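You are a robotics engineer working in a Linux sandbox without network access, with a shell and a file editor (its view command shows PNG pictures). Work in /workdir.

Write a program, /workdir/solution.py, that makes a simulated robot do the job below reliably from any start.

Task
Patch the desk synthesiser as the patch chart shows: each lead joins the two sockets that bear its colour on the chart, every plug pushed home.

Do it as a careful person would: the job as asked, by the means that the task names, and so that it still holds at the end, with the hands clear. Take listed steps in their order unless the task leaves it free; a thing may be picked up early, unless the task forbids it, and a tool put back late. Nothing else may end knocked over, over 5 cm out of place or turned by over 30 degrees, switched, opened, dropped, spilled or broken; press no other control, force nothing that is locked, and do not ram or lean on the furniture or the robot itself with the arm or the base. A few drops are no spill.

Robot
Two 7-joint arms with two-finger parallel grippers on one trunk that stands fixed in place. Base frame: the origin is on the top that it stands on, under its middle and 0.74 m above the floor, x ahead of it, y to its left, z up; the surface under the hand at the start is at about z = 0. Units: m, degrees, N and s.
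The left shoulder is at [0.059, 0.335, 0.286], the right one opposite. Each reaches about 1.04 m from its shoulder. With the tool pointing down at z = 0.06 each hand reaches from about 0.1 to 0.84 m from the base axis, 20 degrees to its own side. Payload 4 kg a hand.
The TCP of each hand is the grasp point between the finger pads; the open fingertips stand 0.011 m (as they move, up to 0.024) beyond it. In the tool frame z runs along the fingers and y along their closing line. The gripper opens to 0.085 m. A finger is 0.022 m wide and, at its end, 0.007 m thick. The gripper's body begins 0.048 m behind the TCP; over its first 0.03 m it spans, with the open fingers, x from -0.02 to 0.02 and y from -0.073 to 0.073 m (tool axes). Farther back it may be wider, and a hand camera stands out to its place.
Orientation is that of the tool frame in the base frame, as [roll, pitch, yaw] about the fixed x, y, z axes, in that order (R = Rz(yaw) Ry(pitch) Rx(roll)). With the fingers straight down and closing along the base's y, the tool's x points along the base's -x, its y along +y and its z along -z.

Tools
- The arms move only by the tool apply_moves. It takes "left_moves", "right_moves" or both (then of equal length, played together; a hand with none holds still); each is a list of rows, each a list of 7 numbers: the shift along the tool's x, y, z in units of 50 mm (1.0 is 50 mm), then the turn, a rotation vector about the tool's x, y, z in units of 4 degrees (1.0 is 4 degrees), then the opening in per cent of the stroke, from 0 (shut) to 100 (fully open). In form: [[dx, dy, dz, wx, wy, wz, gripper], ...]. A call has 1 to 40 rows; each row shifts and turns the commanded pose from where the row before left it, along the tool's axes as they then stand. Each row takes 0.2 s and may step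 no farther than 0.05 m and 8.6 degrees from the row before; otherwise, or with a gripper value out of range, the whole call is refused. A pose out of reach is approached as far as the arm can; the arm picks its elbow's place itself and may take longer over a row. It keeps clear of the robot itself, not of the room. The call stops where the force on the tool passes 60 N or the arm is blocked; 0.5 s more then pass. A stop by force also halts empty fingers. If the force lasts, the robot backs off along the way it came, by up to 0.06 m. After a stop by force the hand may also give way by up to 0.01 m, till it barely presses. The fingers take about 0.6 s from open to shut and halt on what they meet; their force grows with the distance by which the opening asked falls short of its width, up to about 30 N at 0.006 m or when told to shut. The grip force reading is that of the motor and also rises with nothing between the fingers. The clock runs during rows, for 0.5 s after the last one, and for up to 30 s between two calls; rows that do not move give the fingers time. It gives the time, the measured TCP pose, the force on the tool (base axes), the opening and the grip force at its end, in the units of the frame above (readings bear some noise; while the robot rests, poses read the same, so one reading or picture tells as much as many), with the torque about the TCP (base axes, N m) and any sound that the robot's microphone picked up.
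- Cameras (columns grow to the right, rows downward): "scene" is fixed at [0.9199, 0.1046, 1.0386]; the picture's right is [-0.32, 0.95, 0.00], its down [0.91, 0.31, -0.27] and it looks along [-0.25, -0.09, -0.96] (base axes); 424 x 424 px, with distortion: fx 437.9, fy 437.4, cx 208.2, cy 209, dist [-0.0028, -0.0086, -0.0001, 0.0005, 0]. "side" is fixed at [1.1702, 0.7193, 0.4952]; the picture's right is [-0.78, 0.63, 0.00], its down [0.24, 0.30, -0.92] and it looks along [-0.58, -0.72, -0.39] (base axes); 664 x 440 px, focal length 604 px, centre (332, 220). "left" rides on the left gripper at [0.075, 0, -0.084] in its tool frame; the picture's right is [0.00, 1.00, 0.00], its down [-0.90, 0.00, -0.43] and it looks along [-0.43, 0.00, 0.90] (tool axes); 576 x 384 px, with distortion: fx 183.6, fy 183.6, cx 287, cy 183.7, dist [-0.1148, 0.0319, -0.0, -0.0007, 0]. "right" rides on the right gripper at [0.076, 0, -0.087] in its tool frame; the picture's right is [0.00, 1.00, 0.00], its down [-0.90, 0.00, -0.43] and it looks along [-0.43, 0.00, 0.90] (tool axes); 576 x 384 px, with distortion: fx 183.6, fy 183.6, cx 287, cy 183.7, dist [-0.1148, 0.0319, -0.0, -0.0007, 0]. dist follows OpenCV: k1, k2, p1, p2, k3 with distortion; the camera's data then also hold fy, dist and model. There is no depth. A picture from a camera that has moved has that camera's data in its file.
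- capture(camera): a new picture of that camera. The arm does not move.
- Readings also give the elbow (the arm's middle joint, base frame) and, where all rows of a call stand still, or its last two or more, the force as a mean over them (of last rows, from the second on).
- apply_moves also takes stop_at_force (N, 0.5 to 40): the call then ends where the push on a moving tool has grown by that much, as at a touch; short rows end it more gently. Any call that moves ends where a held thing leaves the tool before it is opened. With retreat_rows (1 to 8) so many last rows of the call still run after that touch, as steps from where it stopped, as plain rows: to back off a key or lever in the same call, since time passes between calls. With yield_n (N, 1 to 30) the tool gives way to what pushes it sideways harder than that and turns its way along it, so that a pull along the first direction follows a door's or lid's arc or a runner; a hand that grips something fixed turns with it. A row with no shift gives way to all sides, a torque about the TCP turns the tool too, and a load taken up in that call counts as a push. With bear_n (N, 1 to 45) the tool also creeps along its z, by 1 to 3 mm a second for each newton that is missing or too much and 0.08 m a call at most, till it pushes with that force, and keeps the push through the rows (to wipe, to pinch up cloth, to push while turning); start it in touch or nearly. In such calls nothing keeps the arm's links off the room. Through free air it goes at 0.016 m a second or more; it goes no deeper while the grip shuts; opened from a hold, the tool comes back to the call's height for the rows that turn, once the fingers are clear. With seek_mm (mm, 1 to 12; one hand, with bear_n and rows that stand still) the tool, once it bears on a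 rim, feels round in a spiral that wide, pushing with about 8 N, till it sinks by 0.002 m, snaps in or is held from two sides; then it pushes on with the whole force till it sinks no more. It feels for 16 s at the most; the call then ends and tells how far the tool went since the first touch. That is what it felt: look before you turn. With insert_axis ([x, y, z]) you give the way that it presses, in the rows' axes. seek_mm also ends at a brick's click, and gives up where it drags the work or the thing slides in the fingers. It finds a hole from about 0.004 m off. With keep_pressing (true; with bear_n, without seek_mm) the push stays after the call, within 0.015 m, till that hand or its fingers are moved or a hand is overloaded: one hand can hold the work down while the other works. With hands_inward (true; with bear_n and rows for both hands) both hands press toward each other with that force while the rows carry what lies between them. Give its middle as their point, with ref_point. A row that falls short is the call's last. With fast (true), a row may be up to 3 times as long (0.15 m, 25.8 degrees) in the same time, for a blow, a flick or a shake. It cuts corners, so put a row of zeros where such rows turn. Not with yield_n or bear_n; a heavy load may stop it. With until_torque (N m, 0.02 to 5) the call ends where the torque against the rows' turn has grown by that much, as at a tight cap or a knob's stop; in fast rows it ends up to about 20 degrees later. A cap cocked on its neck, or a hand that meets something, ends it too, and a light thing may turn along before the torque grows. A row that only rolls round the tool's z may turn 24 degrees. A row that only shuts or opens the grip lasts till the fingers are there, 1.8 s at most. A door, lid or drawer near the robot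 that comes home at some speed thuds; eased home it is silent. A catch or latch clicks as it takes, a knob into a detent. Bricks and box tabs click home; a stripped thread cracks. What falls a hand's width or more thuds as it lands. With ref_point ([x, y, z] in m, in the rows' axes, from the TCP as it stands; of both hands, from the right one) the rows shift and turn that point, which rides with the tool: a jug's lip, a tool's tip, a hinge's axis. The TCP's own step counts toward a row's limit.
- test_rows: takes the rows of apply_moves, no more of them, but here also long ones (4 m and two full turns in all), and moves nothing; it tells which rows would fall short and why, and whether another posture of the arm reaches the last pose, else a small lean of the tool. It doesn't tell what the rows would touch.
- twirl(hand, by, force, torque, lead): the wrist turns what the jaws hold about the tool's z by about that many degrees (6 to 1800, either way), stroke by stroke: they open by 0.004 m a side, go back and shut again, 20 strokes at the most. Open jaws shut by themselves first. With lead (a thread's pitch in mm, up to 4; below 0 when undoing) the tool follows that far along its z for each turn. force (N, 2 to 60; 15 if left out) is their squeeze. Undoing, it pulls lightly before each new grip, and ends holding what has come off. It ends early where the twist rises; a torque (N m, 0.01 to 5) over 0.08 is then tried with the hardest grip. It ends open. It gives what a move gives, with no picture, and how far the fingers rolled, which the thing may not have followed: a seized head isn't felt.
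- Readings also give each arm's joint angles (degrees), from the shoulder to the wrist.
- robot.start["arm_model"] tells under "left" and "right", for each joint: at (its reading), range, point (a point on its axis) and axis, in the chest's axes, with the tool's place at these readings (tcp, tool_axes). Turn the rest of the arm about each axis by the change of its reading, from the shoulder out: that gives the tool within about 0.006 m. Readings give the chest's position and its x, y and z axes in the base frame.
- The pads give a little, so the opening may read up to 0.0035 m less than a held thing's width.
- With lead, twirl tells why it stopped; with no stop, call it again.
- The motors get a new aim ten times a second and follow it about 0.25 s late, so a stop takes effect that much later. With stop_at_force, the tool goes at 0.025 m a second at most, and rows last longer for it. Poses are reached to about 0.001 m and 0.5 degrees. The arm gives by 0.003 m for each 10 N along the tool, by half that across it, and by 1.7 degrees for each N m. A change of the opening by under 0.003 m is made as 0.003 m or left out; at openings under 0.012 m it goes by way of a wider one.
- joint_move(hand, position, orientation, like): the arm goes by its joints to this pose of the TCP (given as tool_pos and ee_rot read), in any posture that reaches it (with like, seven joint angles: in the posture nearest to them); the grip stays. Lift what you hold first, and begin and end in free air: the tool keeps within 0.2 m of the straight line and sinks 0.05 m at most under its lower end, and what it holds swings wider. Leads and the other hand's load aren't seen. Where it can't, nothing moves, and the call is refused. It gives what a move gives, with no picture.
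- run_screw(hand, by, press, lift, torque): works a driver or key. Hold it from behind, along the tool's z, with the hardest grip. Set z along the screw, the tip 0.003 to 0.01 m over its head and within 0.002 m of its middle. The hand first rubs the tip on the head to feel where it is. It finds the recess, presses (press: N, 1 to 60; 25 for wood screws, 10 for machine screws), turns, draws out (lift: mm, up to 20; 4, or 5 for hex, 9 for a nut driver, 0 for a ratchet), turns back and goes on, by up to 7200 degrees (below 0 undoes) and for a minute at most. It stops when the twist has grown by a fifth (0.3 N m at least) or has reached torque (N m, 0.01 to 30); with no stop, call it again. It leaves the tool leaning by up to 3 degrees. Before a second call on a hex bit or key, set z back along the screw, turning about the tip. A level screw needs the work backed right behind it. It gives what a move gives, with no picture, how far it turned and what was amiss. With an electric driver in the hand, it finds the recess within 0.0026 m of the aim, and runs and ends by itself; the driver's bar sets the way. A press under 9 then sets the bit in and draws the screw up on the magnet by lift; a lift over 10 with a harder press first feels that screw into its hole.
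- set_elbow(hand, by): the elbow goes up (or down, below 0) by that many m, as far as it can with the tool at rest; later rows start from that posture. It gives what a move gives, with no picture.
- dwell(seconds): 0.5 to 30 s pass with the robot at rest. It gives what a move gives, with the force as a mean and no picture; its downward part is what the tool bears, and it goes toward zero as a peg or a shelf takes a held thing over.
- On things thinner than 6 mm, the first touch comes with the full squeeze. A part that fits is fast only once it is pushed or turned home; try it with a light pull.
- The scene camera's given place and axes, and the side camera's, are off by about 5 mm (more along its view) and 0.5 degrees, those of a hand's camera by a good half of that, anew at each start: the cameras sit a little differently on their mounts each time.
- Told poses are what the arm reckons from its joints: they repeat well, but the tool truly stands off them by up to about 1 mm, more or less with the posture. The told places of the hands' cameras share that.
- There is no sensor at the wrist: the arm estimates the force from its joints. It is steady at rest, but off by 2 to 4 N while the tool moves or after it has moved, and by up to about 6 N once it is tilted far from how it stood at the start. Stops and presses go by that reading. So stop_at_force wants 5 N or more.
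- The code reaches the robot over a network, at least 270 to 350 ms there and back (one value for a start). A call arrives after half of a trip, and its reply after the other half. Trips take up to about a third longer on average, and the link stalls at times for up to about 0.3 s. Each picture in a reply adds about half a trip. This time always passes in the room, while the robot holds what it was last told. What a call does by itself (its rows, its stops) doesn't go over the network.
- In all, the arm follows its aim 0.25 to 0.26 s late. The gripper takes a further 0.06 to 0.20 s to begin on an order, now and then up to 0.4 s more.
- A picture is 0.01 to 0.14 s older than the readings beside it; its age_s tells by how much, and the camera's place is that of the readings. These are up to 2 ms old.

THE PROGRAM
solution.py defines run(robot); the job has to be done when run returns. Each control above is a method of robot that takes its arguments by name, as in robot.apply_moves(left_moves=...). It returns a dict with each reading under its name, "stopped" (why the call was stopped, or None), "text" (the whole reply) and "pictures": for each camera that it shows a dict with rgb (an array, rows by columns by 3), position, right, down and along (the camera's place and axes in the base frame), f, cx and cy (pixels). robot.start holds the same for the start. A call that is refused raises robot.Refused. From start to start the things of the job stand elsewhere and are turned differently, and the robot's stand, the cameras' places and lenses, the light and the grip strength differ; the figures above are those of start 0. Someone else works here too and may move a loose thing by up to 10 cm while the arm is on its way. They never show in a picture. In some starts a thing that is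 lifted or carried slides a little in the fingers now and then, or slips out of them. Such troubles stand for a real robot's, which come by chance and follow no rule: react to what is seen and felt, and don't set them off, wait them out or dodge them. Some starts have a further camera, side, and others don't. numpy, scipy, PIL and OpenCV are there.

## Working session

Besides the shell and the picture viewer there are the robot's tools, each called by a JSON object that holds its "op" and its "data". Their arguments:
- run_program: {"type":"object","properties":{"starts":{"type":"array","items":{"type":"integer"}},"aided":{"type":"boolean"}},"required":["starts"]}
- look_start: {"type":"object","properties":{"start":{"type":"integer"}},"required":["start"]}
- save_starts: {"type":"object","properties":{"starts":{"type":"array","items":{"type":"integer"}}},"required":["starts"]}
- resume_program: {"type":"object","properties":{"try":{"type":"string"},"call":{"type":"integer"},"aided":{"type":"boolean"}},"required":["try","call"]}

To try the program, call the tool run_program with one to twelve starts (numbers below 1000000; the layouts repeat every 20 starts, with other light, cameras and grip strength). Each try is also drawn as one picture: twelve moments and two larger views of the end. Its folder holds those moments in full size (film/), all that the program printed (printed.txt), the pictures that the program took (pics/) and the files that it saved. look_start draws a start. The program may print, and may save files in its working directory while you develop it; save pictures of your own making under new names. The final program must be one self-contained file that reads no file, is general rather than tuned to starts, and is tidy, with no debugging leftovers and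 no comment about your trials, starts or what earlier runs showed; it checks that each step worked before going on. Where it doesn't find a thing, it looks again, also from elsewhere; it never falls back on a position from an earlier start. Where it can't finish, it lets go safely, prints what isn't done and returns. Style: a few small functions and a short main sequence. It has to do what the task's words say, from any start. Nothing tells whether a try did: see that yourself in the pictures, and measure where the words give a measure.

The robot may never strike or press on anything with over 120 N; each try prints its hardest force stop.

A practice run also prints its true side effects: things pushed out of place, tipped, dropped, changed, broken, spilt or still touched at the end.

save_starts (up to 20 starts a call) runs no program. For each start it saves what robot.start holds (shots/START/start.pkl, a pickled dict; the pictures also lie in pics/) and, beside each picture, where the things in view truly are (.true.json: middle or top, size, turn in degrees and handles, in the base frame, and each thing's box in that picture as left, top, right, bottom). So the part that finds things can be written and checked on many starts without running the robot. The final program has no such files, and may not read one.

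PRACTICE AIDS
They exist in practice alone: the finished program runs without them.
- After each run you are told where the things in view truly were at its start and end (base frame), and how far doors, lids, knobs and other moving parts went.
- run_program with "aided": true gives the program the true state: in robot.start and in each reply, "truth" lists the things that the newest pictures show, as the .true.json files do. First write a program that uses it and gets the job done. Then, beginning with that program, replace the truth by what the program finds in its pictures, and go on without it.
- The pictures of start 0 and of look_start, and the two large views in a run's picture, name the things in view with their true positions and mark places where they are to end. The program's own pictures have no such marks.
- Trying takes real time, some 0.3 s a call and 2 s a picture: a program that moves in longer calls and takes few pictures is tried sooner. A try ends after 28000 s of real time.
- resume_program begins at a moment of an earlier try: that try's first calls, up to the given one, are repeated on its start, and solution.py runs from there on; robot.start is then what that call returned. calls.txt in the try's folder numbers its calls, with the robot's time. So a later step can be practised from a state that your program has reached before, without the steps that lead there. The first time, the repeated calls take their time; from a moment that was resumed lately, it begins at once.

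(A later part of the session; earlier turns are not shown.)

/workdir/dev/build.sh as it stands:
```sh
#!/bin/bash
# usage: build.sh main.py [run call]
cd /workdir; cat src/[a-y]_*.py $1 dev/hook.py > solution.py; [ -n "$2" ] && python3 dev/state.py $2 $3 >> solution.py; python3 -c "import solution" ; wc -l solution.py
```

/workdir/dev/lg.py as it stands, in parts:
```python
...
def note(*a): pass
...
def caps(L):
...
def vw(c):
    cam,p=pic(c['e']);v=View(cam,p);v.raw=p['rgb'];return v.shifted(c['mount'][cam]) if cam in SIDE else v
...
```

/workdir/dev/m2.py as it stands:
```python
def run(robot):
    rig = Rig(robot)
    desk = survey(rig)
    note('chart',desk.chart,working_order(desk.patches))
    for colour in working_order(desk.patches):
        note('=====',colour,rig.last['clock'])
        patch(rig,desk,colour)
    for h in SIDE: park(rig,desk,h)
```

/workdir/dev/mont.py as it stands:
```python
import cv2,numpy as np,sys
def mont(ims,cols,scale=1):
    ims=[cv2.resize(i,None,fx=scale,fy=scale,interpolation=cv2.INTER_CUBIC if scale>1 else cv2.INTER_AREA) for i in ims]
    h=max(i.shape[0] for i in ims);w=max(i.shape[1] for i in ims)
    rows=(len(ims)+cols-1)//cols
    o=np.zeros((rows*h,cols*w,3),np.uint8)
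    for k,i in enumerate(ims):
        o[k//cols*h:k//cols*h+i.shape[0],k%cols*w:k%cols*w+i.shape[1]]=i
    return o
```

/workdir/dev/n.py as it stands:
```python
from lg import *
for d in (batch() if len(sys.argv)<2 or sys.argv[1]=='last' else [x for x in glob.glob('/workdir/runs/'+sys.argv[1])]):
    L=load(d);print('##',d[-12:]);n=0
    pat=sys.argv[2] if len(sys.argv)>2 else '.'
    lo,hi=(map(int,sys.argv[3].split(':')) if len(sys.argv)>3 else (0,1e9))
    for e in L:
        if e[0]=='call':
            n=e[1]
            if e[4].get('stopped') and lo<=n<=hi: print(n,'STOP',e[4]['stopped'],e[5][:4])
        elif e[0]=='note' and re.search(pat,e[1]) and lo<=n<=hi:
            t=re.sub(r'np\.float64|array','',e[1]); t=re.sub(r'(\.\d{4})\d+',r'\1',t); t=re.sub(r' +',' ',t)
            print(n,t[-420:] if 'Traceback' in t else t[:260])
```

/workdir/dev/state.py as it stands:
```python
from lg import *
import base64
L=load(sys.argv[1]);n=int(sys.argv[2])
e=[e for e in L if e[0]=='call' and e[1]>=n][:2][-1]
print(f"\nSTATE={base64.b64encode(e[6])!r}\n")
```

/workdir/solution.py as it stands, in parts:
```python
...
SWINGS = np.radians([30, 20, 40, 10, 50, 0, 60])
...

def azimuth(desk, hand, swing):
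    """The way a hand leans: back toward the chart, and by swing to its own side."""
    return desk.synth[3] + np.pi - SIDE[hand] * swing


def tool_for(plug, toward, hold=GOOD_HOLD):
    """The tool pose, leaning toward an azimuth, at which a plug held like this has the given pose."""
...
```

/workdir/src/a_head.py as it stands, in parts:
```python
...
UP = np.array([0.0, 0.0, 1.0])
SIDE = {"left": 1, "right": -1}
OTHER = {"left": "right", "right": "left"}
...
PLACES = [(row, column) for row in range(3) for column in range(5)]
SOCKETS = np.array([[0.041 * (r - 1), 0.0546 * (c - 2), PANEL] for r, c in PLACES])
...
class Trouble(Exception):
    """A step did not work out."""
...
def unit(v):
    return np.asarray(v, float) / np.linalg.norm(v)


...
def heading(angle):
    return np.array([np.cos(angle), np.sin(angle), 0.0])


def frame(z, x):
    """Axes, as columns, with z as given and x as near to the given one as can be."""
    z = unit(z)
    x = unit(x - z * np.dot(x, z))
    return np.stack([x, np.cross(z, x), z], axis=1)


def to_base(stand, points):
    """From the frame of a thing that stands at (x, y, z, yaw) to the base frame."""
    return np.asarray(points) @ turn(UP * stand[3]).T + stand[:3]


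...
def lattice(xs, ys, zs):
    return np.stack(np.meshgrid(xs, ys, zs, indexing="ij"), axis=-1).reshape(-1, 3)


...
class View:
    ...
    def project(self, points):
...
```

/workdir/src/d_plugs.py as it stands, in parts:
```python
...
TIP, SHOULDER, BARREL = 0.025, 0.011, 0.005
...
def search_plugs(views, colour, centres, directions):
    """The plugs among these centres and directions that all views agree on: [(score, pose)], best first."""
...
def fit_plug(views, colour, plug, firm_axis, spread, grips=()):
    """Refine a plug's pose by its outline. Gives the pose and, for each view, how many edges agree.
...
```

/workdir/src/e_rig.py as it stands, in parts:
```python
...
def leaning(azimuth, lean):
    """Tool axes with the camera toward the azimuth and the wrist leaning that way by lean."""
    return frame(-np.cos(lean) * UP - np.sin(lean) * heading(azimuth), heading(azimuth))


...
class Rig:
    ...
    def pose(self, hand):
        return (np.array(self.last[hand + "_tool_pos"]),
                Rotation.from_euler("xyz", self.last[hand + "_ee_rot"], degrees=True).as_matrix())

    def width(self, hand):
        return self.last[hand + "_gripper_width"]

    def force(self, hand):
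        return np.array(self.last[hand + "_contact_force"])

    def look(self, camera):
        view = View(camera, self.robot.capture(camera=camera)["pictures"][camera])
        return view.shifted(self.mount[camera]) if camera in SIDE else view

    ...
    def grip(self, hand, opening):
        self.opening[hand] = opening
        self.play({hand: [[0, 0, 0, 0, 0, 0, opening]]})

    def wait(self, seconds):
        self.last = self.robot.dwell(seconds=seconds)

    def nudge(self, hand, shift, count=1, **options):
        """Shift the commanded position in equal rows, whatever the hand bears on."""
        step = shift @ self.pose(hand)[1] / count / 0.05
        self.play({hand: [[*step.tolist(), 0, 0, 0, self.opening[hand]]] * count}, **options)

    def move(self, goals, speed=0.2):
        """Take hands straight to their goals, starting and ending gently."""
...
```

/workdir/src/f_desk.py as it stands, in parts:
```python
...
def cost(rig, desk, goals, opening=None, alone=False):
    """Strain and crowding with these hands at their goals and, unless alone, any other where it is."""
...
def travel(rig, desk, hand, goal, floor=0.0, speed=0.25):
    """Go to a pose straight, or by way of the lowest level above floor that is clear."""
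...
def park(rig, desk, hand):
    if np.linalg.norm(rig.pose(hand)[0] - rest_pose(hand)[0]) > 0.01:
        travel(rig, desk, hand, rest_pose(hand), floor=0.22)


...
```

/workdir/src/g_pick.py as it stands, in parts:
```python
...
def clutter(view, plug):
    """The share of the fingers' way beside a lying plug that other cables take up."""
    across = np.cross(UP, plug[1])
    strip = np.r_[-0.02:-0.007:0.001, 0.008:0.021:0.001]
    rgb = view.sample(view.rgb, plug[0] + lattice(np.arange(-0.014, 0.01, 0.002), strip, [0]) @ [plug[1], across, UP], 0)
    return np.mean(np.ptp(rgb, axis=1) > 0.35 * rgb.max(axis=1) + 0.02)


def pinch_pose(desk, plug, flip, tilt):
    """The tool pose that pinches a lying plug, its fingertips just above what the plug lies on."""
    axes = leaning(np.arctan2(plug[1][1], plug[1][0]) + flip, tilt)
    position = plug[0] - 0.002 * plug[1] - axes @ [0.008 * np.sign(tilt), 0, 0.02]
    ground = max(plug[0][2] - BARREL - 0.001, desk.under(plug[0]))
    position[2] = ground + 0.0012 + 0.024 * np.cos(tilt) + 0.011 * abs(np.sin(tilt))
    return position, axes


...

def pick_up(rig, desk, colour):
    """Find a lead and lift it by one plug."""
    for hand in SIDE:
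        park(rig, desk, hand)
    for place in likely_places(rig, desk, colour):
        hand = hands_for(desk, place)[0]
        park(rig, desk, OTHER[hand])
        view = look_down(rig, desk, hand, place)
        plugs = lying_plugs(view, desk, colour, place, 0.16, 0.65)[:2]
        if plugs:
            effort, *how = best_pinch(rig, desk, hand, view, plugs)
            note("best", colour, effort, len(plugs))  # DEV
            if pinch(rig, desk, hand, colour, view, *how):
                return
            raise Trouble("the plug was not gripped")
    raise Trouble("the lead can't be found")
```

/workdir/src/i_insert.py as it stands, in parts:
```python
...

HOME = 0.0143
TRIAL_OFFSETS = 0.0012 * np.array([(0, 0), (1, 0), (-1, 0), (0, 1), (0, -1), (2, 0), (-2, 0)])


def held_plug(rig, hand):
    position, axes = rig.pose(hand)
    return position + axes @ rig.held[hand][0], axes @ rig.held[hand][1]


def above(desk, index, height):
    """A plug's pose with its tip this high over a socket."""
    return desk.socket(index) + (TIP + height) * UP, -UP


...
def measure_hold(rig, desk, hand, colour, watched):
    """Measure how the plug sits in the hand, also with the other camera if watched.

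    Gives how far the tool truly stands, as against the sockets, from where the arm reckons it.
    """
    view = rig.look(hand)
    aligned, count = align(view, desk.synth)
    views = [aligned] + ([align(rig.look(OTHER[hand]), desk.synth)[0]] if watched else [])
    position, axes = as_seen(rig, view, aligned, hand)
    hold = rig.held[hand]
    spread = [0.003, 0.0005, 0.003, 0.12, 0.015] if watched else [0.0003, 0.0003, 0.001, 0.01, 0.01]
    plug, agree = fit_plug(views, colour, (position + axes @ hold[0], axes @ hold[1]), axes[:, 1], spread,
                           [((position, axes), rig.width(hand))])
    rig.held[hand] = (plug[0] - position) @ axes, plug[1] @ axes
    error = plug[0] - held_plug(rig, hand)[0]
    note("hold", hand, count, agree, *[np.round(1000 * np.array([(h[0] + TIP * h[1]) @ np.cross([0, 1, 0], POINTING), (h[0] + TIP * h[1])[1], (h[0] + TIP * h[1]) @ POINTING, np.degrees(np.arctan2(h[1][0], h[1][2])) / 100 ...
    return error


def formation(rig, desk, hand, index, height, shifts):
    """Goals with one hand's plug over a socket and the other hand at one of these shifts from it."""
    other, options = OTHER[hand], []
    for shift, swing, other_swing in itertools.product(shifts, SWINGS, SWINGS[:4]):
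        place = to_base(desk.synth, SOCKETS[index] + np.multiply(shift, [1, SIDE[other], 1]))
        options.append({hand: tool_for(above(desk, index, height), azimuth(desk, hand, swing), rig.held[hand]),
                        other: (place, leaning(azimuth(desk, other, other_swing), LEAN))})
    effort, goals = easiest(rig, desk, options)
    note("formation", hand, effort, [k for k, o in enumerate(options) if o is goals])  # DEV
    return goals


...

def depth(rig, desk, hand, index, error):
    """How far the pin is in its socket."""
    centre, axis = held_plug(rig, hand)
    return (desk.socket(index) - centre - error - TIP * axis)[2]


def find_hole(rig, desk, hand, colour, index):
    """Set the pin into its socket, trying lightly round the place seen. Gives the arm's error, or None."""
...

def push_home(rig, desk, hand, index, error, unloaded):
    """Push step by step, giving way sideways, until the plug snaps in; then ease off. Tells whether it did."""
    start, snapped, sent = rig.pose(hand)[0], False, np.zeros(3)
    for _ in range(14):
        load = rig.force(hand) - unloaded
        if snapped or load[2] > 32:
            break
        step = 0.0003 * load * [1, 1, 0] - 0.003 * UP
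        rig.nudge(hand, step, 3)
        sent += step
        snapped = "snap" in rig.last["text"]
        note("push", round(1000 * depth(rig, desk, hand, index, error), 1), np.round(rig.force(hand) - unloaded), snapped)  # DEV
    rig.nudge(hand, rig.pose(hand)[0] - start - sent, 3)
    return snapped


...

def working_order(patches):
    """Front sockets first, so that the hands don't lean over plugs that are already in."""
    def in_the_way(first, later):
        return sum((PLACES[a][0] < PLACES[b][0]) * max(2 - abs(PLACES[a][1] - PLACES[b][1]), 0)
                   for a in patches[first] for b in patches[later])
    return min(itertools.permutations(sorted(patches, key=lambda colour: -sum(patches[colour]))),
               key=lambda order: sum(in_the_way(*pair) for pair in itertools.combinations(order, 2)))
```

```bash
cd /workdir; cp -r src src_v1; python3 - <<'E'
import re
s=open('src/g_pick.py').read()
a=s.index('def pinch_pose');b=s.index('def pick_up')
s=s[:a]+'''def hold_for(lean, depth, level):
    """A plug's pose in the tool frame, at this many degrees to the fingers.

    Its axis runs depth inside a corner of the pads, and that corner lies at level along the plug.
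    """
    axis = np.array([np.sin(np.radians(lean)), 0, np.cos(np.radians(lean))])
    inward = np.cross([0, np.sign(lean), 0], axis)
    return np.array([-0.011 * np.sign(lean), 0, 0.024]) + depth * inward - level * axis, axis


def pinch_pose(plug, lean):
    """The tool pose that pinches a lying plug, its fingertips just touching what the plug lies on."""
    centre, axis = hold_for(lean, BARREL, np.interp(abs(lean), [40, 90], [-0.006, -0.013]))
    axes = frame(plug[1], -UP) @ frame(axis, UP).T
    return plug[0] - axes @ centre, axes


def best_pinch(rig, desk, hand, view, plugs):
    """The plug that is easiest to pinch, and how: (cost, plug, lean). At 40 degrees it can go straight in."""
    options = [(cost(rig, desk, {hand: pinch_pose(plug, lean)}, 30) + 20 * clutter(view, plug) + dislike, plug, lean)
               for plug in plugs for lean, dislike in ((40, 0), (65, 1), (90, 1), (-90, 1.2), (-65, 1.4))]
    return min(options, key=lambda option: option[0])


def pinch(rig, desk, hand, colour, plug, lean):
    """Close in on a lying plug, check that it is still there, and grip it."""
    position, axes = pinch_pose(plug, lean)
    rig.opening[hand] = 30
    travel(rig, desk, hand, (position + 0.035 * UP, axes), floor=0.1)
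    plug, agree = fit_plug([rig.look(hand)], colour, plug, UP, [0.003, 0.0002, 0.003, 0.15, 0.01],
                           [(rig.pose(hand), rig.width(hand))])
    note("pinch", colour, hand, plug[0], plug[1], agree, lean)  # DEV
    if min(agree) < 10:
        raise Trouble("the plug is no longer where it lay")
    position, axes = pinch_pose(plug, lean)
    rig.move({hand: (position + 0.008 * UP, axes)})
    rig.move({hand: (position, axes)}, 0.02)
    rig.grip(hand, 0)
    position, axes = rig.pose(hand)
    if not 0.0085 < rig.width(hand) < 0.011:
        rig.grip(hand, 30)
        rig.move({hand: (position + 0.05 * UP, axes)})
        raise Trouble("the plug was not gripped")
    rig.held[hand] = (plug[0] - position) @ axes * [1, 0, 1], unit(plug[1] @ axes * [1, 0, 1])
    rig.move({hand: (position + 0.04 * UP, axes)}, 0.08)
    rig.move({hand: (position + 0.28 * UP, axes)}, 0.15)
    rig.move({hand: (np.array([0.5, position[1], 0.42]), leaning(np.pi + 0.7 * SIDE[hand], 0))}, 0.15)


'''+s[b:]
s=s.replace('''            if pinch(rig, desk, hand, colour, view, *how):
                return
            raise Trouble("the plug was not gripped")
''','''            return pinch(rig, desk, hand, colour, *how)
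''')
s=s.replace('''def hold_for(lean, depth, level):''','''def hold_for(lean, depth, level):''')
open('src/g_pick.py','w').write(s)
E
cat > src/h_hand.py <<'E'
# ---------------------------------------------------------------- taking the plugs tip down

# A plug goes in with the hand leaning, so that its cable passes clear of the hand.
TAKING_HOLD = hold_for(44, 0.008, -0.008)
PUSHING_HOLD = hold_for(40, 0.012, -0.0085)
STEEP_DIRECTIONS = np.array([unit([x, y, -1]) for x in np.arange(-0.45, 0.5, 0.15)
                             for y in np.arange(-0.45, 0.5, 0.15)])


def backward(hand, swing):
    """The azimuth back toward the robot, swung by so many degrees to the hand's own side."""
    return np.pi - SIDE[hand] * np.radians(swing)


def tool_for(plug, toward, hold):
    """The tool pose, leaning toward an azimuth, at which a plug held like this has the given pose."""
    axes = frame(plug[1], heading(toward)) @ frame(hold[1], np.array([1.0, 0, 0])).T
    return plug[0] - axes @ hold[0], axes


def still_held(rig, hand):
    if rig.held[hand] is not None and not 0.006 < rig.width(hand) < 0.012:
        rig.held[hand] = None
        raise Trouble(f"the plug slipped from the {hand} hand")


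def well_held(hold):
    """Whether the pin can be set into a socket without the fingers or the camera meeting the panel."""
    if hold is None:
        return False
    centre, axis = hold
    lowest = (np.array([0.011, 0, 0.024]) - centre) @ axis
    return 28 < np.degrees(np.arctan2(axis[0], axis[2])) < 50 and -0.002 < lowest < 0.014


def hand_over_spot(holder):
    """Where the free plug is to hang: above the leads that are in, and within easy reach of both arms."""
    return np.array([0.55, -0.03 * SIDE[holder], 0.19])


def dangle(rig, holder):
    """The holder's pose from which the free plug hangs at the hand-over spot."""
    axes = leaning(backward(holder, 18), 0.35)
    centre, way = (axes @ part for part in rig.held[holder])
    return hand_over_spot(holder) + 0.07 * unit(way * [1, 1, 0]) + (0.252 + 0.058 * way[2]) * UP - centre, axes


def find_dangling(rig, desk, hand, colour, toward):
    """Look at the dangling plug from two sides. Gives its pose and the views."""
    spot, views, span = hand_over_spot(OTHER[hand]), [], np.arange(-0.09, 0.09, 0.003)
    aside = heading(toward - SIDE[hand] * np.pi / 2)
    for back, shift, rise in ((0.04, 0.11, 0.09), (0.07, 0, 0.08), (0.1, 0.07, 0.04)):
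        rig.move({hand: (spot + back * heading(toward) + shift * aside + rise * UP, leaning(toward, 0.6))})
        views.append(rig.look(hand))
        still_held(rig, OTHER[hand])
        if len(views) > 1:
            rig.look(OTHER[hand])  # DEV
            found = search_plugs(views[-2:], colour, spot + lattice(span, span, span[10:]), STEEP_DIRECTIONS)
            if found: note("dangling", found[0][0], found[0][1][0] - spot)  # DEV
            if found and found[0][0] > 0.5:
                return found[0][1], views[-2:]
    raise Trouble("the dangling plug can't be seen")


def take_dangling(rig, desk, hand, colour):
    """Grip the plug that hangs from the other hand."""
    rig.opening[hand], toward = 50, backward(hand, 50)
    plug, views = find_dangling(rig, desk, hand, colour, toward)
    for back in (0.03, 0):
        plug, agree = fit_plug(views, colour, plug, heading(toward), [0.003, 0.003, 0.003, 0.15, 0.15])
        note("take", hand, plug[0], plug[1], agree)  # DEV
        position, axes = tool_for(plug, toward, TAKING_HOLD)
        rig.move({hand: (position + back * heading(toward), axes)}, 0.05 + 3 * back)
        views.append(rig.look(hand))
    still_held(rig, OTHER[hand])
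    rig.grip(hand, 0)
    rig.look(hand); rig.look(rig.cameras[-1])  # DEV
    if not 0.008 < rig.width(hand) < 0.011:
        rig.grip(hand, 50)
        rig.move({hand: (position - 0.06 * axes[:, 2], axes)})
        raise Trouble("the dangling plug was missed")
    rig.held[hand] = TAKING_HOLD


def side_by_side(rig, place):
    """With both plugs held, bring the hands level, well above the panel on either side of a place."""
    rig.move({hand: (place * [1, 1, 0] + [0, 0.065 * SIDE[hand], 0.23], leaning(backward(hand, 30), 0.65))
              for hand in SIDE}, 0.15)


def hand_over(rig, desk, holder, colour):
    """Let the other plug dangle from the holder and take it, anew if need be, with the other hand."""
    taker, spot = OTHER[holder], hand_over_spot(holder)
    if rig.held[taker] is None:
        rig.move({holder: dangle(rig, holder)}, 0.15)
    else:
        side_by_side(rig, spot)
        low = leaning(backward(taker, 50), 0.7)
        rig.move({holder: dangle(rig, holder), taker: (spot + 0.03 * UP, low)}, 0.15)
        still_held(rig, holder)
        rig.grip(taker, 50)
        rig.held[taker] = None
        rig.move({taker: (spot - 0.09 * low[:, 2], low)})
        rig.wait(3)
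    still_held(rig, holder)
    take_dangling(rig, desk, taker, colour)
    side_by_side(rig, spot)
    rig.look(rig.cameras[-1])  # DEV


def take_both(rig, desk, colour):
    """Go on until each hand holds one of the lead's plugs well."""
    if not any(rig.held.values()):
        pick_up(rig, desk, colour)
    for _ in SIDE:
        if not all(well_held(hold) for hold in rig.held.values()):
            hand_over(rig, desk, max(SIDE, key=lambda h: (well_held(rig.held[h]), rig.held[h] is not None)), colour)


E
python3 - <<'E'
s=open('/workdir/src/i_insert.py').read()
s=s.replace('HOME = 0.0143\n','SWINGS = (30, 20, 40, 10, 50, 0, 60)\n')
s=s.replace('''def held_plug(''','''def azimuth(desk, hand, swing):
    """The way a hand leans over the panel: toward its back, and by swing to the hand's own side."""
    return desk.synth[3] + backward(hand, swing)


def held_plug(''',1)
a=s.index('    note("hold"');b=s.index('\n',a)
s=s[:a]+'''    note("hold", hand, count, agree, *[np.round([1000 * (h[0] + TIP * h[1]) @ np.cross([0, 1, 0], PUSHING_HOLD[1]), 1000 * (h[0] + TIP * h[1])[1], 1000 * (h[0] + TIP * h[1]) @ PUSHING_HOLD[1], np.degrees(np.arctan2(h[1][0], h[1][2]))], 1) for h in (hold, rig.held[hand])], np.round(error * 1000, 1))  # DEV'''+s[b:]
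a=s.index('def formation');b=s.index('def depth')
s=s[:a]+'''def formation(rig, desk, hand, index, height, shifts, other_swings):
    """The easiest goals with one hand's plug over a socket and the other hand at one of these shifts from it."""
    other, options = OTHER[hand], []
    for shift, swing, other_swing in itertools.product(shifts, SWINGS, other_swings):
        place = to_base(desk.synth, SOCKETS[index] + np.multiply(shift, [1, SIDE[other], 1]))
        options.append({hand: tool_for(above(desk, index, height), azimuth(desk, hand, swing), rig.held[hand]),
                        other: (place, leaning(azimuth(desk, other, other_swing), 0.65))})
    costs = [cost(rig, desk, goals) + 0.3 * k / len(options) for k, goals in enumerate(options)]
    note("formation", hand, min(costs), int(np.argmin(costs)))  # DEV
    return options[int(np.argmin(costs))]


def inspect(rig, desk, hand, colour, index):
    """Hold the plug over its socket, where both cameras see it, and measure the hold."""
    rig.move(formation(rig, desk, hand, index, 0.085, [(0.035, 0.11, 0.15), (0.045, 0.13, 0.15)], (40, 30, 50)))
    still_held(rig, hand)
    measure_hold(rig, desk, hand, colour, True)


'''+s[b:]
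a=s.index('def push_home');b=s.index('def working_order')
s=s[:a]+'''def press(rig, hand, unloaded, limit, step):
    """Push down step by step, giving way sideways, up to a force or a snap; then ease off. Tells if it snapped."""
    start, snapped, sent = rig.pose(hand)[0], False, np.zeros(3)
    for _ in range(16):
        load = rig.force(hand) - unloaded
        if snapped or load[2] > limit or rig.pose(hand)[0][2] < start[2] - 0.012:
            break
        shift = 0.0003 * load * [1, 1, 0] - step * UP
        rig.nudge(hand, shift, 2)
        sent += shift
        snapped = "snap" in rig.last["text"]
        note("push", np.round(1000 * (rig.pose(hand)[0] - start), 1), np.round(rig.force(hand) - unloaded), snapped)  # DEV
    rig.nudge(hand, rig.pose(hand)[0] - start - sent, 2)
    return snapped


def regrip(rig, desk, hand, index, error):
    """Let the plug stand in its socket and grip it anew, straight and deep between the pads."""
    toward = np.arctan2(*rig.pose(hand)[1][1::-1, 0])
    rig.grip(hand, 22)
    rig.look(hand)  # DEV
    rig.move({hand: tool_for((above(desk, index, -0.009)[0] - error, -UP), toward, PUSHING_HOLD)}, 0.03)
    unloaded = rig.force(hand)
    rig.grip(hand, 0)
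    note("regrip", rig.width(hand), np.round(rig.force(hand) - unloaded))  # DEV
    rig.held[hand] = PUSHING_HOLD
    still_held(rig, hand)
    return unloaded


def let_go(rig, hand):
    rig.grip(hand, 30)
    rig.held[hand] = None
    position, axes = rig.pose(hand)
    rig.move({hand: (position - 0.07 * axes[:, 2], axes)}, 0.1)


def plug_in(rig, desk, hand, colour, index):
    goals = formation(rig, desk, hand, index, 0.003, [(0.0, 0.13, 0.12), (0.05, 0.12, 0.12)], SWINGS[:4])
    goals[hand] = goals[hand][0] + 0.07 * UP, goals[hand][1]
    rig.move(goals if rig.held[OTHER[hand]] else {hand: goals[hand]})
    error, unloaded = find_hole(rig, desk, hand, colour, index)
    if not press(rig, hand, unloaded, 6, 0.003) and not press(rig, hand, regrip(rig, desk, hand, index, error), 36, 0.003):
        raise Trouble("the plug does not snap in")
    desk.seated.add(index)
    let_go(rig, hand)


def patch(rig, desk, colour):
    sockets = dict(zip(("right", "left"), sorted(desk.patches[colour], key=lambda k: PLACES[k][::-1])))
    take_both(rig, desk, colour)
    side_by_side(rig, to_base(desk.synth, np.mean(SOCKETS[desk.patches[colour]], axis=0)))
    for hand in ("right", "left"):
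        inspect(rig, desk, hand, colour, sockets[hand])
    for hand in ("left", "right"):
        plug_in(rig, desk, hand, colour, sockets[hand])
        if hand == "left":
            park(rig, desk, hand)
        rig.look(rig.cameras[-1])  # DEV


'''+s[b:]
open('/workdir/src/i_insert.py','w').write(s)
E
python3 - <<'E'
import sys;sys.path.insert(0,'/workdir/dev')
from lg import *
for l in (40,65,90,-90,-65):
    p,a=pinch_pose((np.array([0,0,0.005]),np.array([0,1.,0])),l);print(l,p,a[:,0],a[:,2],[(p+a@[x,0,0.024]).round(4) for x in(-0.011,0.011)])
print(TAKING_HOLD,PUSHING_HOLD,well_held(TAKING_HOLD),well_held(hold_for(40,.005,-.006)))
E
dev/build.sh dev/m2.py
```

```text
40 [ 0.     -0.0173  0.0239] [0.     0.6428 0.766 ] [ 0.      0.766  -0.6428] [array([ 0.   , -0.006,  0.   ]), array([0.    , 0.0081, 0.0169])]
65 [ 0.     -0.0097  0.0264] [0.     0.9063 0.4226] [ 0.      0.4226 -0.9063] [array([ 0.    , -0.0095,  0.    ]), array([0.    , 0.0104, 0.0093])]
90 [ 0.    -0.002  0.024] [0. 1. 0.] [ 0.  0. -1.] [array([ 0.   , -0.013,  0.   ]), array([0.   , 0.009, 0.   ])]
-90 [ 0.    -0.002  0.024] [ 0. -1. -0.] [ 0.  0. -1.] [array([0.   , 0.009, 0.   ]), array([ 0.   , -0.013,  0.   ])]
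-65 [ 0.     -0.0097  0.0264] [ 0.     -0.9063 -0.4226] [ 0.      0.4226 -0.9063] [array([0.    , 0.0104, 0.0093]), array([ 0.    , -0.0095,  0.    ])]
(array([0.0003, 0.    , 0.0242]), array([0.6947, 0.    , 0.7193])) (array([0.0037, 0.    , 0.0228]), array([0.6428, 0.    , 0.766 ])) True True
1081 solution.py
```

{"op": "run_program", "data": {"starts": [0,3,4,2,5,7], "aided": true}}

```text
start 0: the program ran to its end; ended at 880 s after 535 calls; force stops 0; side effects: patch blue a is still touched; patch blue b is still touched; patch green lead is still touched; picture: runs/018_start0/film.png
truly, at the start (base frame, m): red patch lead middle [0.371, -0.239, 0.002]; red plug middle [0.427, -0.167, 0.005], turned 165.0 degrees; red plug middle [0.386, -0.149, 0.005], turned 158.0 degrees; yellow patch lead middle [0.6, 0.36, 0.002]; yellow plug middle [0.668, 0.299, 0.005], turned -137.0 degrees; yellow plug middle [0.632, 0.274, 0.005], turned -142.0 degrees; blue patch lead middle [0.531, -0.249, 0.002]; blue plug middle [0.543, -0.158, 0.005], turned 1.0 degrees; blue plug middle [0.499, -0.164, 0.005], turned -170.0 degrees; green patch lead middle [0.473, 0.385, 0.002]; green plug middle [0.462, 0.295, 0.005], turned 162.0 degrees; green plug middle [0.42, 0.311, 0.005], turned -126.0 degrees; orange patch lead middle [0.681, -0.242, 0.002]; orange plug middle [0.694, -0.151, 0.005], turned -171.0 degrees; orange plug middle [0.651, -0.156, 0.005], turned -173.0 degrees; purple patch lead middle [0.537, 0.352, 0.002]
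truly, at the end (base frame, m): red patch lead middle [0.67, -0.03, 0.095]; red plug middle [0.63, 0.002, 0.063], turned -121.0 degrees; red plug middle [0.628, -0.053, 0.063], turned 148.0 degrees; yellow patch lead middle [0.6, 0.36, 0.002]; yellow plug middle [0.668, 0.299, 0.005], turned -137.0 degrees; yellow plug middle [0.632, 0.274, 0.005], turned -142.0 degrees; blue patch lead middle [0.569, 0.075, 0.188]; blue plug middle [0.564, -0.007, 0.154], turned 27.0 degrees; blue plug middle [0.556, 0.112, 0.078], turned -168.0 degrees; green patch lead middle [0.571, 0.115, 0.087]; green plug middle [0.554, 0.17, 0.064], turned 127.0 degrees; green plug middle [0.591, 0.059, 0.063], turned 0.0 degrees; orange patch lead middle [0.651, 0.097, 0.129]; orange plug middle [0.593, 0.114, 0.064], turned -75.0 degrees; orange plug middle [0.632, 0.057, 0.064], turned 16.0 degrees; purple patch lead middle [0.598, 0.129, 0.104]
does not find its socket")
<run_path>.Trouble: the pin does not find its socket

start 3: the program ran to its end; ended at 496 s after 296 calls; force stops 0; side effects: patch orange a is still touched; patch orange b is still touched; patch purple lead is still touched; picture: runs/018_start3/film.png
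truly, at the start (base frame, m): red patch lead middle [0.488, -0.327, 0.002]; red plug middle [0.491, -0.236, 0.005], turned -160.0 degrees; red plug middle [0.448, -0.245, 0.005], turned -167.0 degrees; yellow patch lead middle [0.637, 0.313, 0.002]; yellow plug middle [0.675, 0.23, 0.005], turned -161.0 degrees; yellow plug middle [0.632, 0.222, 0.005], turned -166.0 degrees; blue patch lead middle [0.588, -0.272, 0.002]; blue plug middle [0.578, -0.182, 0.005], turned 15.0 degrees; blue plug middle [0.537, -0.197, 0.005], turned -156.0 degrees; green patch lead middle [0.46, 0.298, 0.002]; green plug middle [0.461, 0.207, 0.005], turned 169.0 degrees; green plug middle [0.418, 0.216, 0.005], turned -97.0 degrees; orange patch lead middle [0.672, -0.316, 0.002]; orange plug middle [0.68, -0.225, 0.005], turned -168.0 degrees; orange plug middle [0.637, -0.232, 0.005], turned -170.0 degrees; purple patch lead middle [0.556, 0.35, 0.002]
truly, at the end (base frame, m): red patch lead middle [0.658, -0.058, 0.147]; red plug middle [0.651, -0.096, 0.063], turned 28.0 degrees; red plug middle [0.651, -0.041, 0.063], turned 135.0 degrees; yellow patch lead middle [0.637, 0.313, 0.002]; yellow plug middle [0.675, 0.23, 0.005], turned -161.0 degrees; yellow plug middle [0.632, 0.222, 0.005], turned -166.0 degrees; blue patch lead middle [0.588, -0.272, 0.002]; blue plug middle [0.578, -0.182, 0.005], turned 15.0 degrees; green patch lead middle [0.46, 0.298, 0.002]; green plug middle [0.461, 0.207, 0.005], turned 169.0 degrees; green plug middle [0.418, 0.216, 0.005], turned -97.0 degrees; orange patch lead middle [0.657, 0.016, 0.168]; orange plug middle [0.612, 0.066, 0.079], turned -88.0 degrees; orange plug middle [0.624, -0.053, 0.151], turned 31.0 degrees; purple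 patch lead middle [0.609, 0.065, 0.088]; purple plug middle [0.608, 0.123, 0.063], turned 151.0 degrees
does not find its socket")
<run_path>.Trouble: the pin does not find its socket

start 4: the program ran to its end; ended at 182 s after 107 calls; force stops 0; side effects: patch purple a is still touched; patch purple b is still touched; picture: runs/018_start4/film.png
truly, at the start (base frame, m): red patch lead middle [0.455, -0.296, 0.002]; red plug middle [0.484, -0.209, 0.005], turned -176.0 degrees; red plug middle [0.44, -0.206, 0.005], turned 177.0 degrees; yellow patch lead middle [0.634, 0.328, 0.002]; yellow plug middle [0.677, 0.247, 0.005], turned -158.0 degrees; yellow plug middle [0.634, 0.237, 0.005], turned -162.0 degrees; blue patch lead middle [0.525, -0.314, 0.002]; blue plug middle [0.577, -0.24, 0.005], turned -26.0 degrees; blue plug middle [0.536, -0.224, 0.005], turned 163.0 degrees; green patch lead middle [0.418, 0.296, 0.002]; green plug middle [0.459, 0.214, 0.005], turned -165.0 degrees; green plug middle [0.416, 0.204, 0.005], turned -71.0 degrees; orange patch lead middle [0.717, -0.281, 0.002]; orange plug middle [0.687, -0.195, 0.005], turned 17.0 degrees; orange plug middle [0.65, -0.219, 0.005], turned -146.0 degrees; purple patch lead middle [0.521, 0.331, 0.002]
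truly, at the end (base frame, m): red patch lead middle [0.455, -0.296, 0.002]; red plug middle [0.484, -0.209, 0.005], turned -176.0 degrees; red plug middle [0.44, -0.206, 0.005], turned 177.0 degrees; yellow patch lead middle [0.634, 0.328, 0.002]; yellow plug middle [0.677, 0.247, 0.005], turned -158.0 degrees; yellow plug middle [0.634, 0.237, 0.005], turned -162.0 degrees; blue patch lead middle [0.525, -0.314, 0.002]; blue plug middle [0.577, -0.24, 0.005], turned -26.0 degrees; blue plug middle [0.536, -0.224, 0.005], turned 163.0 degrees; green patch lead middle [0.418, 0.296, 0.002]; green plug middle [0.459, 0.214, 0.005], turned -165.0 degrees; green plug middle [0.416, 0.204, 0.005], turned -71.0 degrees; orange patch lead middle [0.717, -0.281, 0.002]; orange plug middle [0.687, -0.195, 0.005], turned 17.0 degrees; orange plug middle [0.65, -0.219, 0.005], turned -146.0 degrees; purple patch lead middle [0.587, 0.08, 0.189]
does not find its socket")
<run_path>.Trouble: the pin does not find its socket

start 2: the program ran to its end; ended at 136 s after 70 calls; force stops 0; side effects: patch purple b is still touched; patch purple lead is still touched; picture: runs/018_start2/film.png
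truly, at the start (base frame, m): red patch lead middle [0.482, -0.243, 0.002]; red plug middle [0.49, -0.152, 0.005], turned -163.0 degrees; red plug middle [0.446, -0.159, 0.005], turned -170.0 degrees; yellow patch lead middle [0.679, 0.243, 0.002]; yellow plug middle [0.708, 0.156, 0.005], turned -167.0 degrees; yellow plug middle [0.664, 0.152, 0.005], turned -172.0 degrees; blue patch lead middle [0.568, -0.224, 0.002]; blue plug middle [0.581, -0.134, 0.005], turned 1.0 degrees; blue plug middle [0.537, -0.139, 0.005], turned -171.0 degrees; green patch lead middle [0.463, 0.377, 0.002]; green plug middle [0.479, 0.287, 0.005], turned 179.0 degrees; green plug middle [0.435, 0.29, 0.005], turned -101.0 degrees; orange patch lead middle [0.652, -0.243, 0.002]; orange plug middle [0.698, -0.164, 0.005], turned 167.0 degrees; orange plug middle [0.656, -0.152, 0.005], turned 165.0 degrees; purple patch lead middle [0.53, 0.379, 0.002]
truly, at the end (base frame, m): red patch lead middle [0.482, -0.243, 0.002]; red plug middle [0.49, -0.152, 0.005], turned -163.0 degrees; red plug middle [0.446, -0.159, 0.005], turned -170.0 degrees; yellow patch lead middle [0.679, 0.243, 0.002]; yellow plug middle [0.708, 0.156, 0.005], turned -167.0 degrees; yellow plug middle [0.664, 0.152, 0.005], turned -172.0 degrees; blue patch lead middle [0.568, -0.224, 0.002]; blue plug middle [0.581, -0.134, 0.005], turned 1.0 degrees; blue plug middle [0.537, -0.139, 0.005], turned -171.0 degrees; green patch lead middle [0.463, 0.377, 0.002]; green plug middle [0.479, 0.287, 0.005], turned 179.0 degrees; green plug middle [0.435, 0.29, 0.005], turned -101.0 degrees; orange patch lead middle [0.652, -0.243, 0.002]; orange plug middle [0.698, -0.164, 0.005], turned 167.0 degrees; orange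 plug middle [0.656, -0.152, 0.005], turned 165.0 degrees; purple patch lead middle [0.564, 0.144, 0.234]
 from the {hand} hand")
<run_path>.Trouble: the plug slipped from the left hand

start 5: the program ran to its end; ended at 236 s after 134 calls; force stops 0; side effects: patch purple b is still touched; picture: runs/018_start5/film.png
truly, at the start (base frame, m): red patch lead middle [0.465, -0.176, 0.002]; red plug middle [0.48, -0.086, 0.005], turned -167.0 degrees; red plug middle [0.436, -0.089, 0.005], turned -174.0 degrees; yellow patch lead middle [0.62, 0.422, 0.002]; yellow plug middle [0.644, 0.334, 0.005], turned -171.0 degrees; yellow plug middle [0.6, 0.333, 0.005], turned -175.0 degrees; blue patch lead middle [0.587, -0.216, 0.002]; blue plug middle [0.58, -0.125, 0.005], turned 13.0 degrees; blue plug middle [0.538, -0.139, 0.005], turned -158.0 degrees; green patch lead middle [0.368, 0.365, 0.002]; green plug middle [0.373, 0.274, 0.005], turned 172.0 degrees; green plug middle [0.33, 0.282, 0.005], turned -94.0 degrees; orange patch lead middle [0.669, -0.215, 0.002]; orange plug middle [0.676, -0.124, 0.005], turned -167.0 degrees; orange plug middle [0.633, -0.131, 0.005], turned -169.0 degrees; purple patch lead middle [0.552, 0.418, 0.002]
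truly, at the end (base frame, m): red patch lead middle [0.465, -0.176, 0.002]; red plug middle [0.48, -0.086, 0.005], turned -167.0 degrees; red plug middle [0.436, -0.089, 0.005], turned -174.0 degrees; yellow patch lead middle [0.62, 0.422, 0.002]; yellow plug middle [0.644, 0.334, 0.005], turned -171.0 degrees; yellow plug middle [0.6, 0.333, 0.005], turned -175.0 degrees; blue patch lead middle [0.587, -0.216, 0.002]; blue plug middle [0.58, -0.125, 0.005], turned 13.0 degrees; blue plug middle [0.538, -0.139, 0.005], turned -158.0 degrees; green patch lead middle [0.368, 0.365, 0.002]; green plug middle [0.373, 0.274, 0.005], turned 172.0 degrees; green plug middle [0.33, 0.282, 0.005], turned -94.0 degrees; orange patch lead middle [0.669, -0.215, 0.002]; orange plug middle [0.676, -0.124, 0.005], turned -167.0 degrees; orange plug middle [0.633, -0.131, 0.005], turned -169.0 degrees; purple patch lead middle [0.594, 0.183, 0.154]
does not find its socket")
<run_path>.Trouble: the pin does not find its socket

start 7: the program ran to its end; ended at 690 s after 398 calls; force stops 0; side effects: patch green a is still touched; picture: runs/018_start7/film.png
truly, at the start (base frame, m): red patch lead middle [0.302, -0.282, 0.002]; red plug middle [0.356, -0.208, 0.005], turned 166.0 degrees; red plug middle [0.315, -0.192, 0.005], turned 159.0 degrees; yellow patch lead middle [0.578, 0.345, 0.002]; yellow plug middle [0.611, 0.26, 0.005], turned -164.0 degrees; yellow plug middle [0.568, 0.254, 0.005], turned -168.0 degrees; blue patch lead middle [0.463, -0.286, 0.002]; blue plug middle [0.481, -0.197, 0.005], turned -3.0 degrees; blue plug middle [0.437, -0.199, 0.005], turned -174.0 degrees; green patch lead middle [0.399, 0.324, 0.002];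 green plug middle [0.421, 0.235, 0.005], turned -178.0 degrees; green plug middle [0.377, 0.235, 0.005], turned -98.0 degrees; orange patch lead middle [0.528, -0.325, 0.002]; orange plug middle [0.577, -0.248, 0.005], turned 165.0 degrees; orange plug middle [0.535, -0.235, 0.005], turned 163.0 degrees; purple patch lead middle [0.466, 0.322, 0.002]
truly, at the end (base frame, m): red patch lead middle [0.585, -0.074, 0.141]; red plug middle [0.558, -0.102, 0.063], turned -152.0 degrees; red plug middle [0.558, -0.047, 0.063], turned -151.0 degrees; yellow patch lead middle [0.578, 0.345, 0.002]; yellow plug middle [0.611, 0.26, 0.005], turned -164.0 degrees; yellow plug middle [0.568, 0.254, 0.005], turned -168.0 degrees; blue patch lead middle [0.463, -0.286, 0.002]; blue plug middle [0.481, -0.197, 0.005], turned -3.0 degrees; blue plug middle [0.437, -0.199, 0.005], turned -174.0 degrees; green patch lead middle [0.546, 0.002, 0.34]; green plug middle [0.483, -0.008, 0.387], turned 161.0 degrees; green plug middle [0.545, 0.064, 0.211], turned 46.0 degrees; orange patch lead middle [0.541, 0.045, 0.148]; orange plug middle [0.559, 0.008, 0.064], turned 38.0 degrees; orange plug middle [0.518, 0.063, 0.064], turned -167.0 degrees; purple patch lead middle [0.521, 0.074, 0.102]
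ngling plug can't be seen")
<run_path>.Trouble: the dangling plug can't be seen
```

```bash
cd /workdir; python3 - <<'E'
import sys;sys.path.insert(0,'/workdir/dev')
from lg import *
ims=[]
for d in ('018_start0','018_start7','018_start3'):
    C=[c for c in caps(load(d)) if c['cam']==('side') and c['st'][1]=='patch']
    for c in C[1::2]:
        v=vw(c);q=v.project(c['synth'][:3]+[0,0,0.09]).astype(int)
        im=cv2.copyMakeBorder(v.raw[...,::-1].copy(),200,200,200,200,0)[q[1]+200-90:q[1]+200+90,q[0]+200-120:q[0]+200+120]
        ims.append(im)
cv2.imwrite('view/a.png',mont(ims,3,1.9))
E
python3 dev/n.py 018_start0 '=====|probe|True|regrip|hold|dangl' | cut -c1-125
```

```text
## s/018_start0
37 ===== purple 70.5
56 dangling 0.8997 [-0.006, 0.027, -0.012]
69 hold right 9 [13, 8] [-13.6, 0.0, 43.7, 44.0] [-10.5, -0.1, 42.9, 47.1] [-0.4, 0.0, -0.1]
72 hold left 15 [19, 15] [-19.2, 0.0, 42.3, 39.8] [-20.2, 0.7, 42.7, 40.5] [-1.4, -0.9, 1.5]
75 hold left 15 [9] [-20.2, 0.7, 42.7, 40.5] [-20.2, 1.6, 41.8, 40.5] [-0.9, -0.7, 1.2]
77 hold left 12 [8] [-20.2, 1.6, 41.8, 40.5] [-20.2, 1.6, 42.1, 40.5] [-0.9, -0.6, 1.4]
79 probe 0.0 0.0 [0.8, 0.8, -4.2] 2.2 [-1.0, 2.0, 5.0] [0.0, -0.0, 1.0]
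86 regrip 0.0096 [1.0, 1.0, 0.0]
91 push [-0.4, -0.2, -5.9] [1.0, 0.0, 15.0] True
100 hold right 9 [10] [-10.5, -0.1, 42.9, 47.1] [-10.5, 0.2, 43.4, 47.1] [0.4, 0.1, 0.3]
102 hold right 9 [6] [-10.5, 0.2, 43.4, 47.1] [-10.5, 0.4, 43.4, 47.1] [0.4, -0.0, 0.0]
106 probe 0.0 0.0 [0.6, -0.1, -0.9] -1.1 [1.0, -0.0, 5.0] [0.0, 1.0, 2.0]
111 probe 0.0012 0.0 [0.1, 0.0, -2.4] 0.4 [-2.0, -1.0, 7.0] [1.0, 1.0, 1.0]
116 probe -0.0012 0.0 [0.4, 0.1, -1.2] -0.8 [-1.0, -1.0, 8.0] [0.0, 0.0, 2.0]
120 probe 0.0 0.0012 [-0.2, 0.1, -1.3] -0.7 [-2.0, 0.0, 8.0] [1.0, 0.0, 1.0]
125 probe 0.0 -0.0012 [-0.2, -0.3, -1.7] -0.3 [-1.0, -1.0, 5.0] [1.0, -1.0, 3.0]
129 probe 0.0024 0.0 [0.3, 0.5, -4.5] 2.5 [-2.0, -1.0, 4.0] [2.0, 0.0, 2.0]
135 regrip 0.0092 [-1.0, 1.0, 1.0]
143 push [0.1, 0.2, -9.7] [0.0, -1.0, 16.0] True
147 ===== red 245.9
168 dangling 0.8485 [0.006, 0.012, -0.006]
187 dangling 0.9182 [-0.006, -0.012, -0.018]
200 hold right 13 [15, 11] [-13.6, 0.0, 43.7, 44.0] [-14.1, 0.3, 43.9, 45.7] [0.0, -0.4, 0.3]
203 hold left 8 [13, 11] [-13.6, 0.0, 43.7, 44.0] [-11.5, 0.7, 44.2, 46.6] [-1.0, -0.2, 1.1]
206 hold left 9 [9] [-11.5, 0.7, 44.2, 46.6] [-11.5, 0.9, 44.7, 46.6] [-0.5, -0.6, 0.9]
208 hold left 9 [10] [-11.5, 0.9, 44.7, 46.6] [-11.5, 0.6, 44.7, 46.6] [-0.5, -0.6, 0.7]
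212 probe 0.0 0.0 [0.2, -0.5, -5.1] 3.1 [1.0, -2.0, 2.0] [1.0, 1.0, -1.0]
220 regrip 0.0096 [-2.0, -1.0, 1.0]
225 push [-0.9, -0.3, -6.0] [0.0, -2.0, 13.0] True
234 hold right 11 [6] [-14.1, 0.3, 43.9, 45.7] [-14.1, 0.4, 43.9, 45.7] [0.6, -0.0, 0.1]
236 hold right 11 [4] [-14.1, 0.4, 43.9, 45.7] [-14.1, 0.8, 43.9, 45.7] [0.8, 0.2, -0.1]
240 probe 0.0 0.0 [0.6, -0.1, -4.7] 2.7 [-0.0, 1.0, 2.0] [2.0, 0.0, 2.0]
246 regrip 0.0092 [-0.0, -2.0, -0.0]
254 push [-0.2, -0.4, -9.1] [1.0, 0.0, 19.0] True
258 ===== orange 425.4
279 dangling 0.8943 [-0.009, 0.009, -0.003]
292 hold right 8 [15, 15] [-19.4, 0.0, 41.7, 40.0] [-18.3, 0.4, 41.7, 42.0] [-0.0, -0.4, 0.3]
295 hold left 10 [12, 11] [-13.6, 0.0, 43.7, 44.0] [-10.8, -0.9, 44.6, 47.8] [-1.0, -0.8, 1.1]
298 hold left 9 [5] [-10.8, -0.9, 44.6, 47.8] [-10.7, -0.4, 44.6, 47.8] [-0.9, -1.1, 1.0]
300 hold left 8 [6] [-10.7, -0.4, 44.6, 47.8] [-10.7, 0.3, 44.6, 47.8] [-0.7, -1.1, 0.7]
304 probe 0.0 0.0 [-0.7, 0.4, -5.3] 3.3 [-1.0, 0.0, 3.0] [0.0, -0.0, -1.0]
312 regrip 0.0104 [-1.0, -2.0, 2.0]
315 push [0.1, 0.1, -4.8] [0.0, 0.0, 8.0] True
324 hold right 8 [13] [-18.3, 0.4, 41.7, 42.0] [-18.3, 0.4, 40.7, 42.0] [0.0, -0.4, 0.0]
326 hold right 8 [14] [-18.3, 0.4, 40.7, 42.0] [-18.3, 0.5, 41.7, 42.0] [0.4, -0.3, 0.3]
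330 probe 0.0 0.0 [0.0, 0.1, -2.4] 0.4 [-2.0, -0.0, 5.0] [2.0, 0.0, 2.0]
334 probe 0.0012 0.0 [0.1, 0.2, -4.2] 2.2 [-1.0, -1.0, 2.0] [3.0, 1.0, 2.0]
342 regrip 0.0096 [-0.0, -1.0, 1.0]
348 push [-0.3, -0.7, -5.5] [-0.0, -2.0, 15.0] True
352 ===== green 578.0
373 dangling 0.9089 [-0.006, 0.021, -0.006]
386 hold right 7 [17, 10] [-13.6, 0.0, 43.7, 44.0] [-11.5, -0.2, 43.6, 48.3] [-0.1, -0.2, 0.1]
389 hold left 9 [15, 15] [-18.9, 0.0, 42.7, 40.1] [-17.2, 1.8, 43.4, 41.2] [0.1, -1.6, 0.1]
392 hold left 9 [11] [-17.2, 1.8, 43.4, 41.2] [-17.2, 2.1, 42.8, 41.2] [0.4, -1.3, 0.7]
394 hold left 7 [12] [-17.2, 2.1, 42.8, 41.2] [-17.2, 1.9, 43.0, 41.2] [-0.1, -0.8, 1.0]
396 probe 0.0 0.0 [1.0, -0.3, -0.6] -1.4 [-1.0, 2.0, 9.0] [-0.0, 2.0, -0.0]
401 probe 0.0012 0.0 [0.7, -1.0, -0.5] -1.5 [-2.0, 1.0, 10.0] [0.0, 2.0, 0.0]
404 probe -0.0012 0.0 [0.8, -0.7, -0.8] -1.2 [-1.0, 1.0, 10.0] [0.0, 2.0, -0.0]
409 probe 0.0 0.0012 [0.3, 0.1, -1.0] -1.0 [-0.0, 1.0, 10.0] [1.0, 3.0, 0.0]
413 probe 0.0 -0.0012 [0.7, 0.0, -4.2] 2.2 [2.0, 0.0, 3.0] [1.0, 2.0, 0.0]
420 regrip 0.0096 [1.0, 1.0, 0.0]
424 push [-0.1, 0.2, -5.7] [0.0, 1.0, 11.0] True
433 hold right 8 [15] [-11.5, -0.2, 43.6, 48.3] [-11.6, -0.1, 43.0, 48.3] [0.3, -0.3, 0.2]
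435 hold right 7 [16] [-11.6, -0.1, 43.0, 48.3] [-11.6, 0.1, 43.3, 48.3] [0.3, -0.3, 0.0]
439 probe 0.0 0.0 [0.3, 0.2, -1.4] -0.6 [-2.0, -2.0, 10.0] [3.0, -0.0, 2.0]
444 probe 0.0012 0.0 [-0.5, -0.5, -5.4] 3.4 [-0.0, 0.0, 2.0] [2.0, 1.0, 3.0]
452 regrip 0.0092 [0.0, 0.0, 0.0]
456 push [0.1, 0.0, -4.8] [-0.0, 1.0, 10.0] True
460 ===== blue 752.6
481 dangling 0.879 [-0.006, -0.024, -0.003]
494 hold right 6 [15, 14] [-18.9, 0.0, 42.0, 40.0] [-17.3, -0.0, 40.4, 42.9] [0.2, -0.1, 0.0]
497 hold left 6 [12, 6] [-13.6, 0.0, 43.7, 44.0] [-9.2, 0.9, 43.1, 47.6] [-0.6, -0.4, 0.8]
500 hold left 5 [10] [-9.2, 0.9, 43.1, 47.6] [-9.2, 1.0, 43.0, 47.6] [-1.6, 0.0, 1.2]
502 hold left 4 [11] [-9.2, 1.0, 43.0, 47.6] [-9.1, 1.8, 43.6, 47.6] [-1.6, -0.2, 1.1]
506 probe 0.0 0.0 [-0.6, 0.7, -1.7] -0.3 [-4.0, 2.0, 8.0] [-0.0, 2.0, -0.0]
511 probe 0.0012 0.0 [-0.7, -0.1, -1.4] -0.6 [-3.0, 1.0, 9.0] [-1.0, 1.0, -1.0]
514 probe -0.0012 0.0 [0.2, -0.1, -1.2] -0.8 [-1.0, 1.0, 8.0] [-1.0, 2.0, -2.0]
519 probe 0.0 0.0012 [1.0, 0.6, -1.2] -0.8 [-1.0, 1.0, 8.0] [1.0, 0.0, -1.0]
524 probe 0.0 -0.0012 [-0.4, -0.2, -1.7] -0.3 [-3.0, 2.0, 7.0] [2.0, -0.0, -0.0]
529 probe 0.0024 0.0 [-0.0, -0.5, -1.3] -0.7 [-4.0, 2.0, 9.0] [2.0, 1.0, -1.0]
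534 probe -0.0024 0.0 [0.5, -0.1, -1.3] -0.7 [-2.0, 1.0, 9.0] [0.0, 2.0, -1.0]
```

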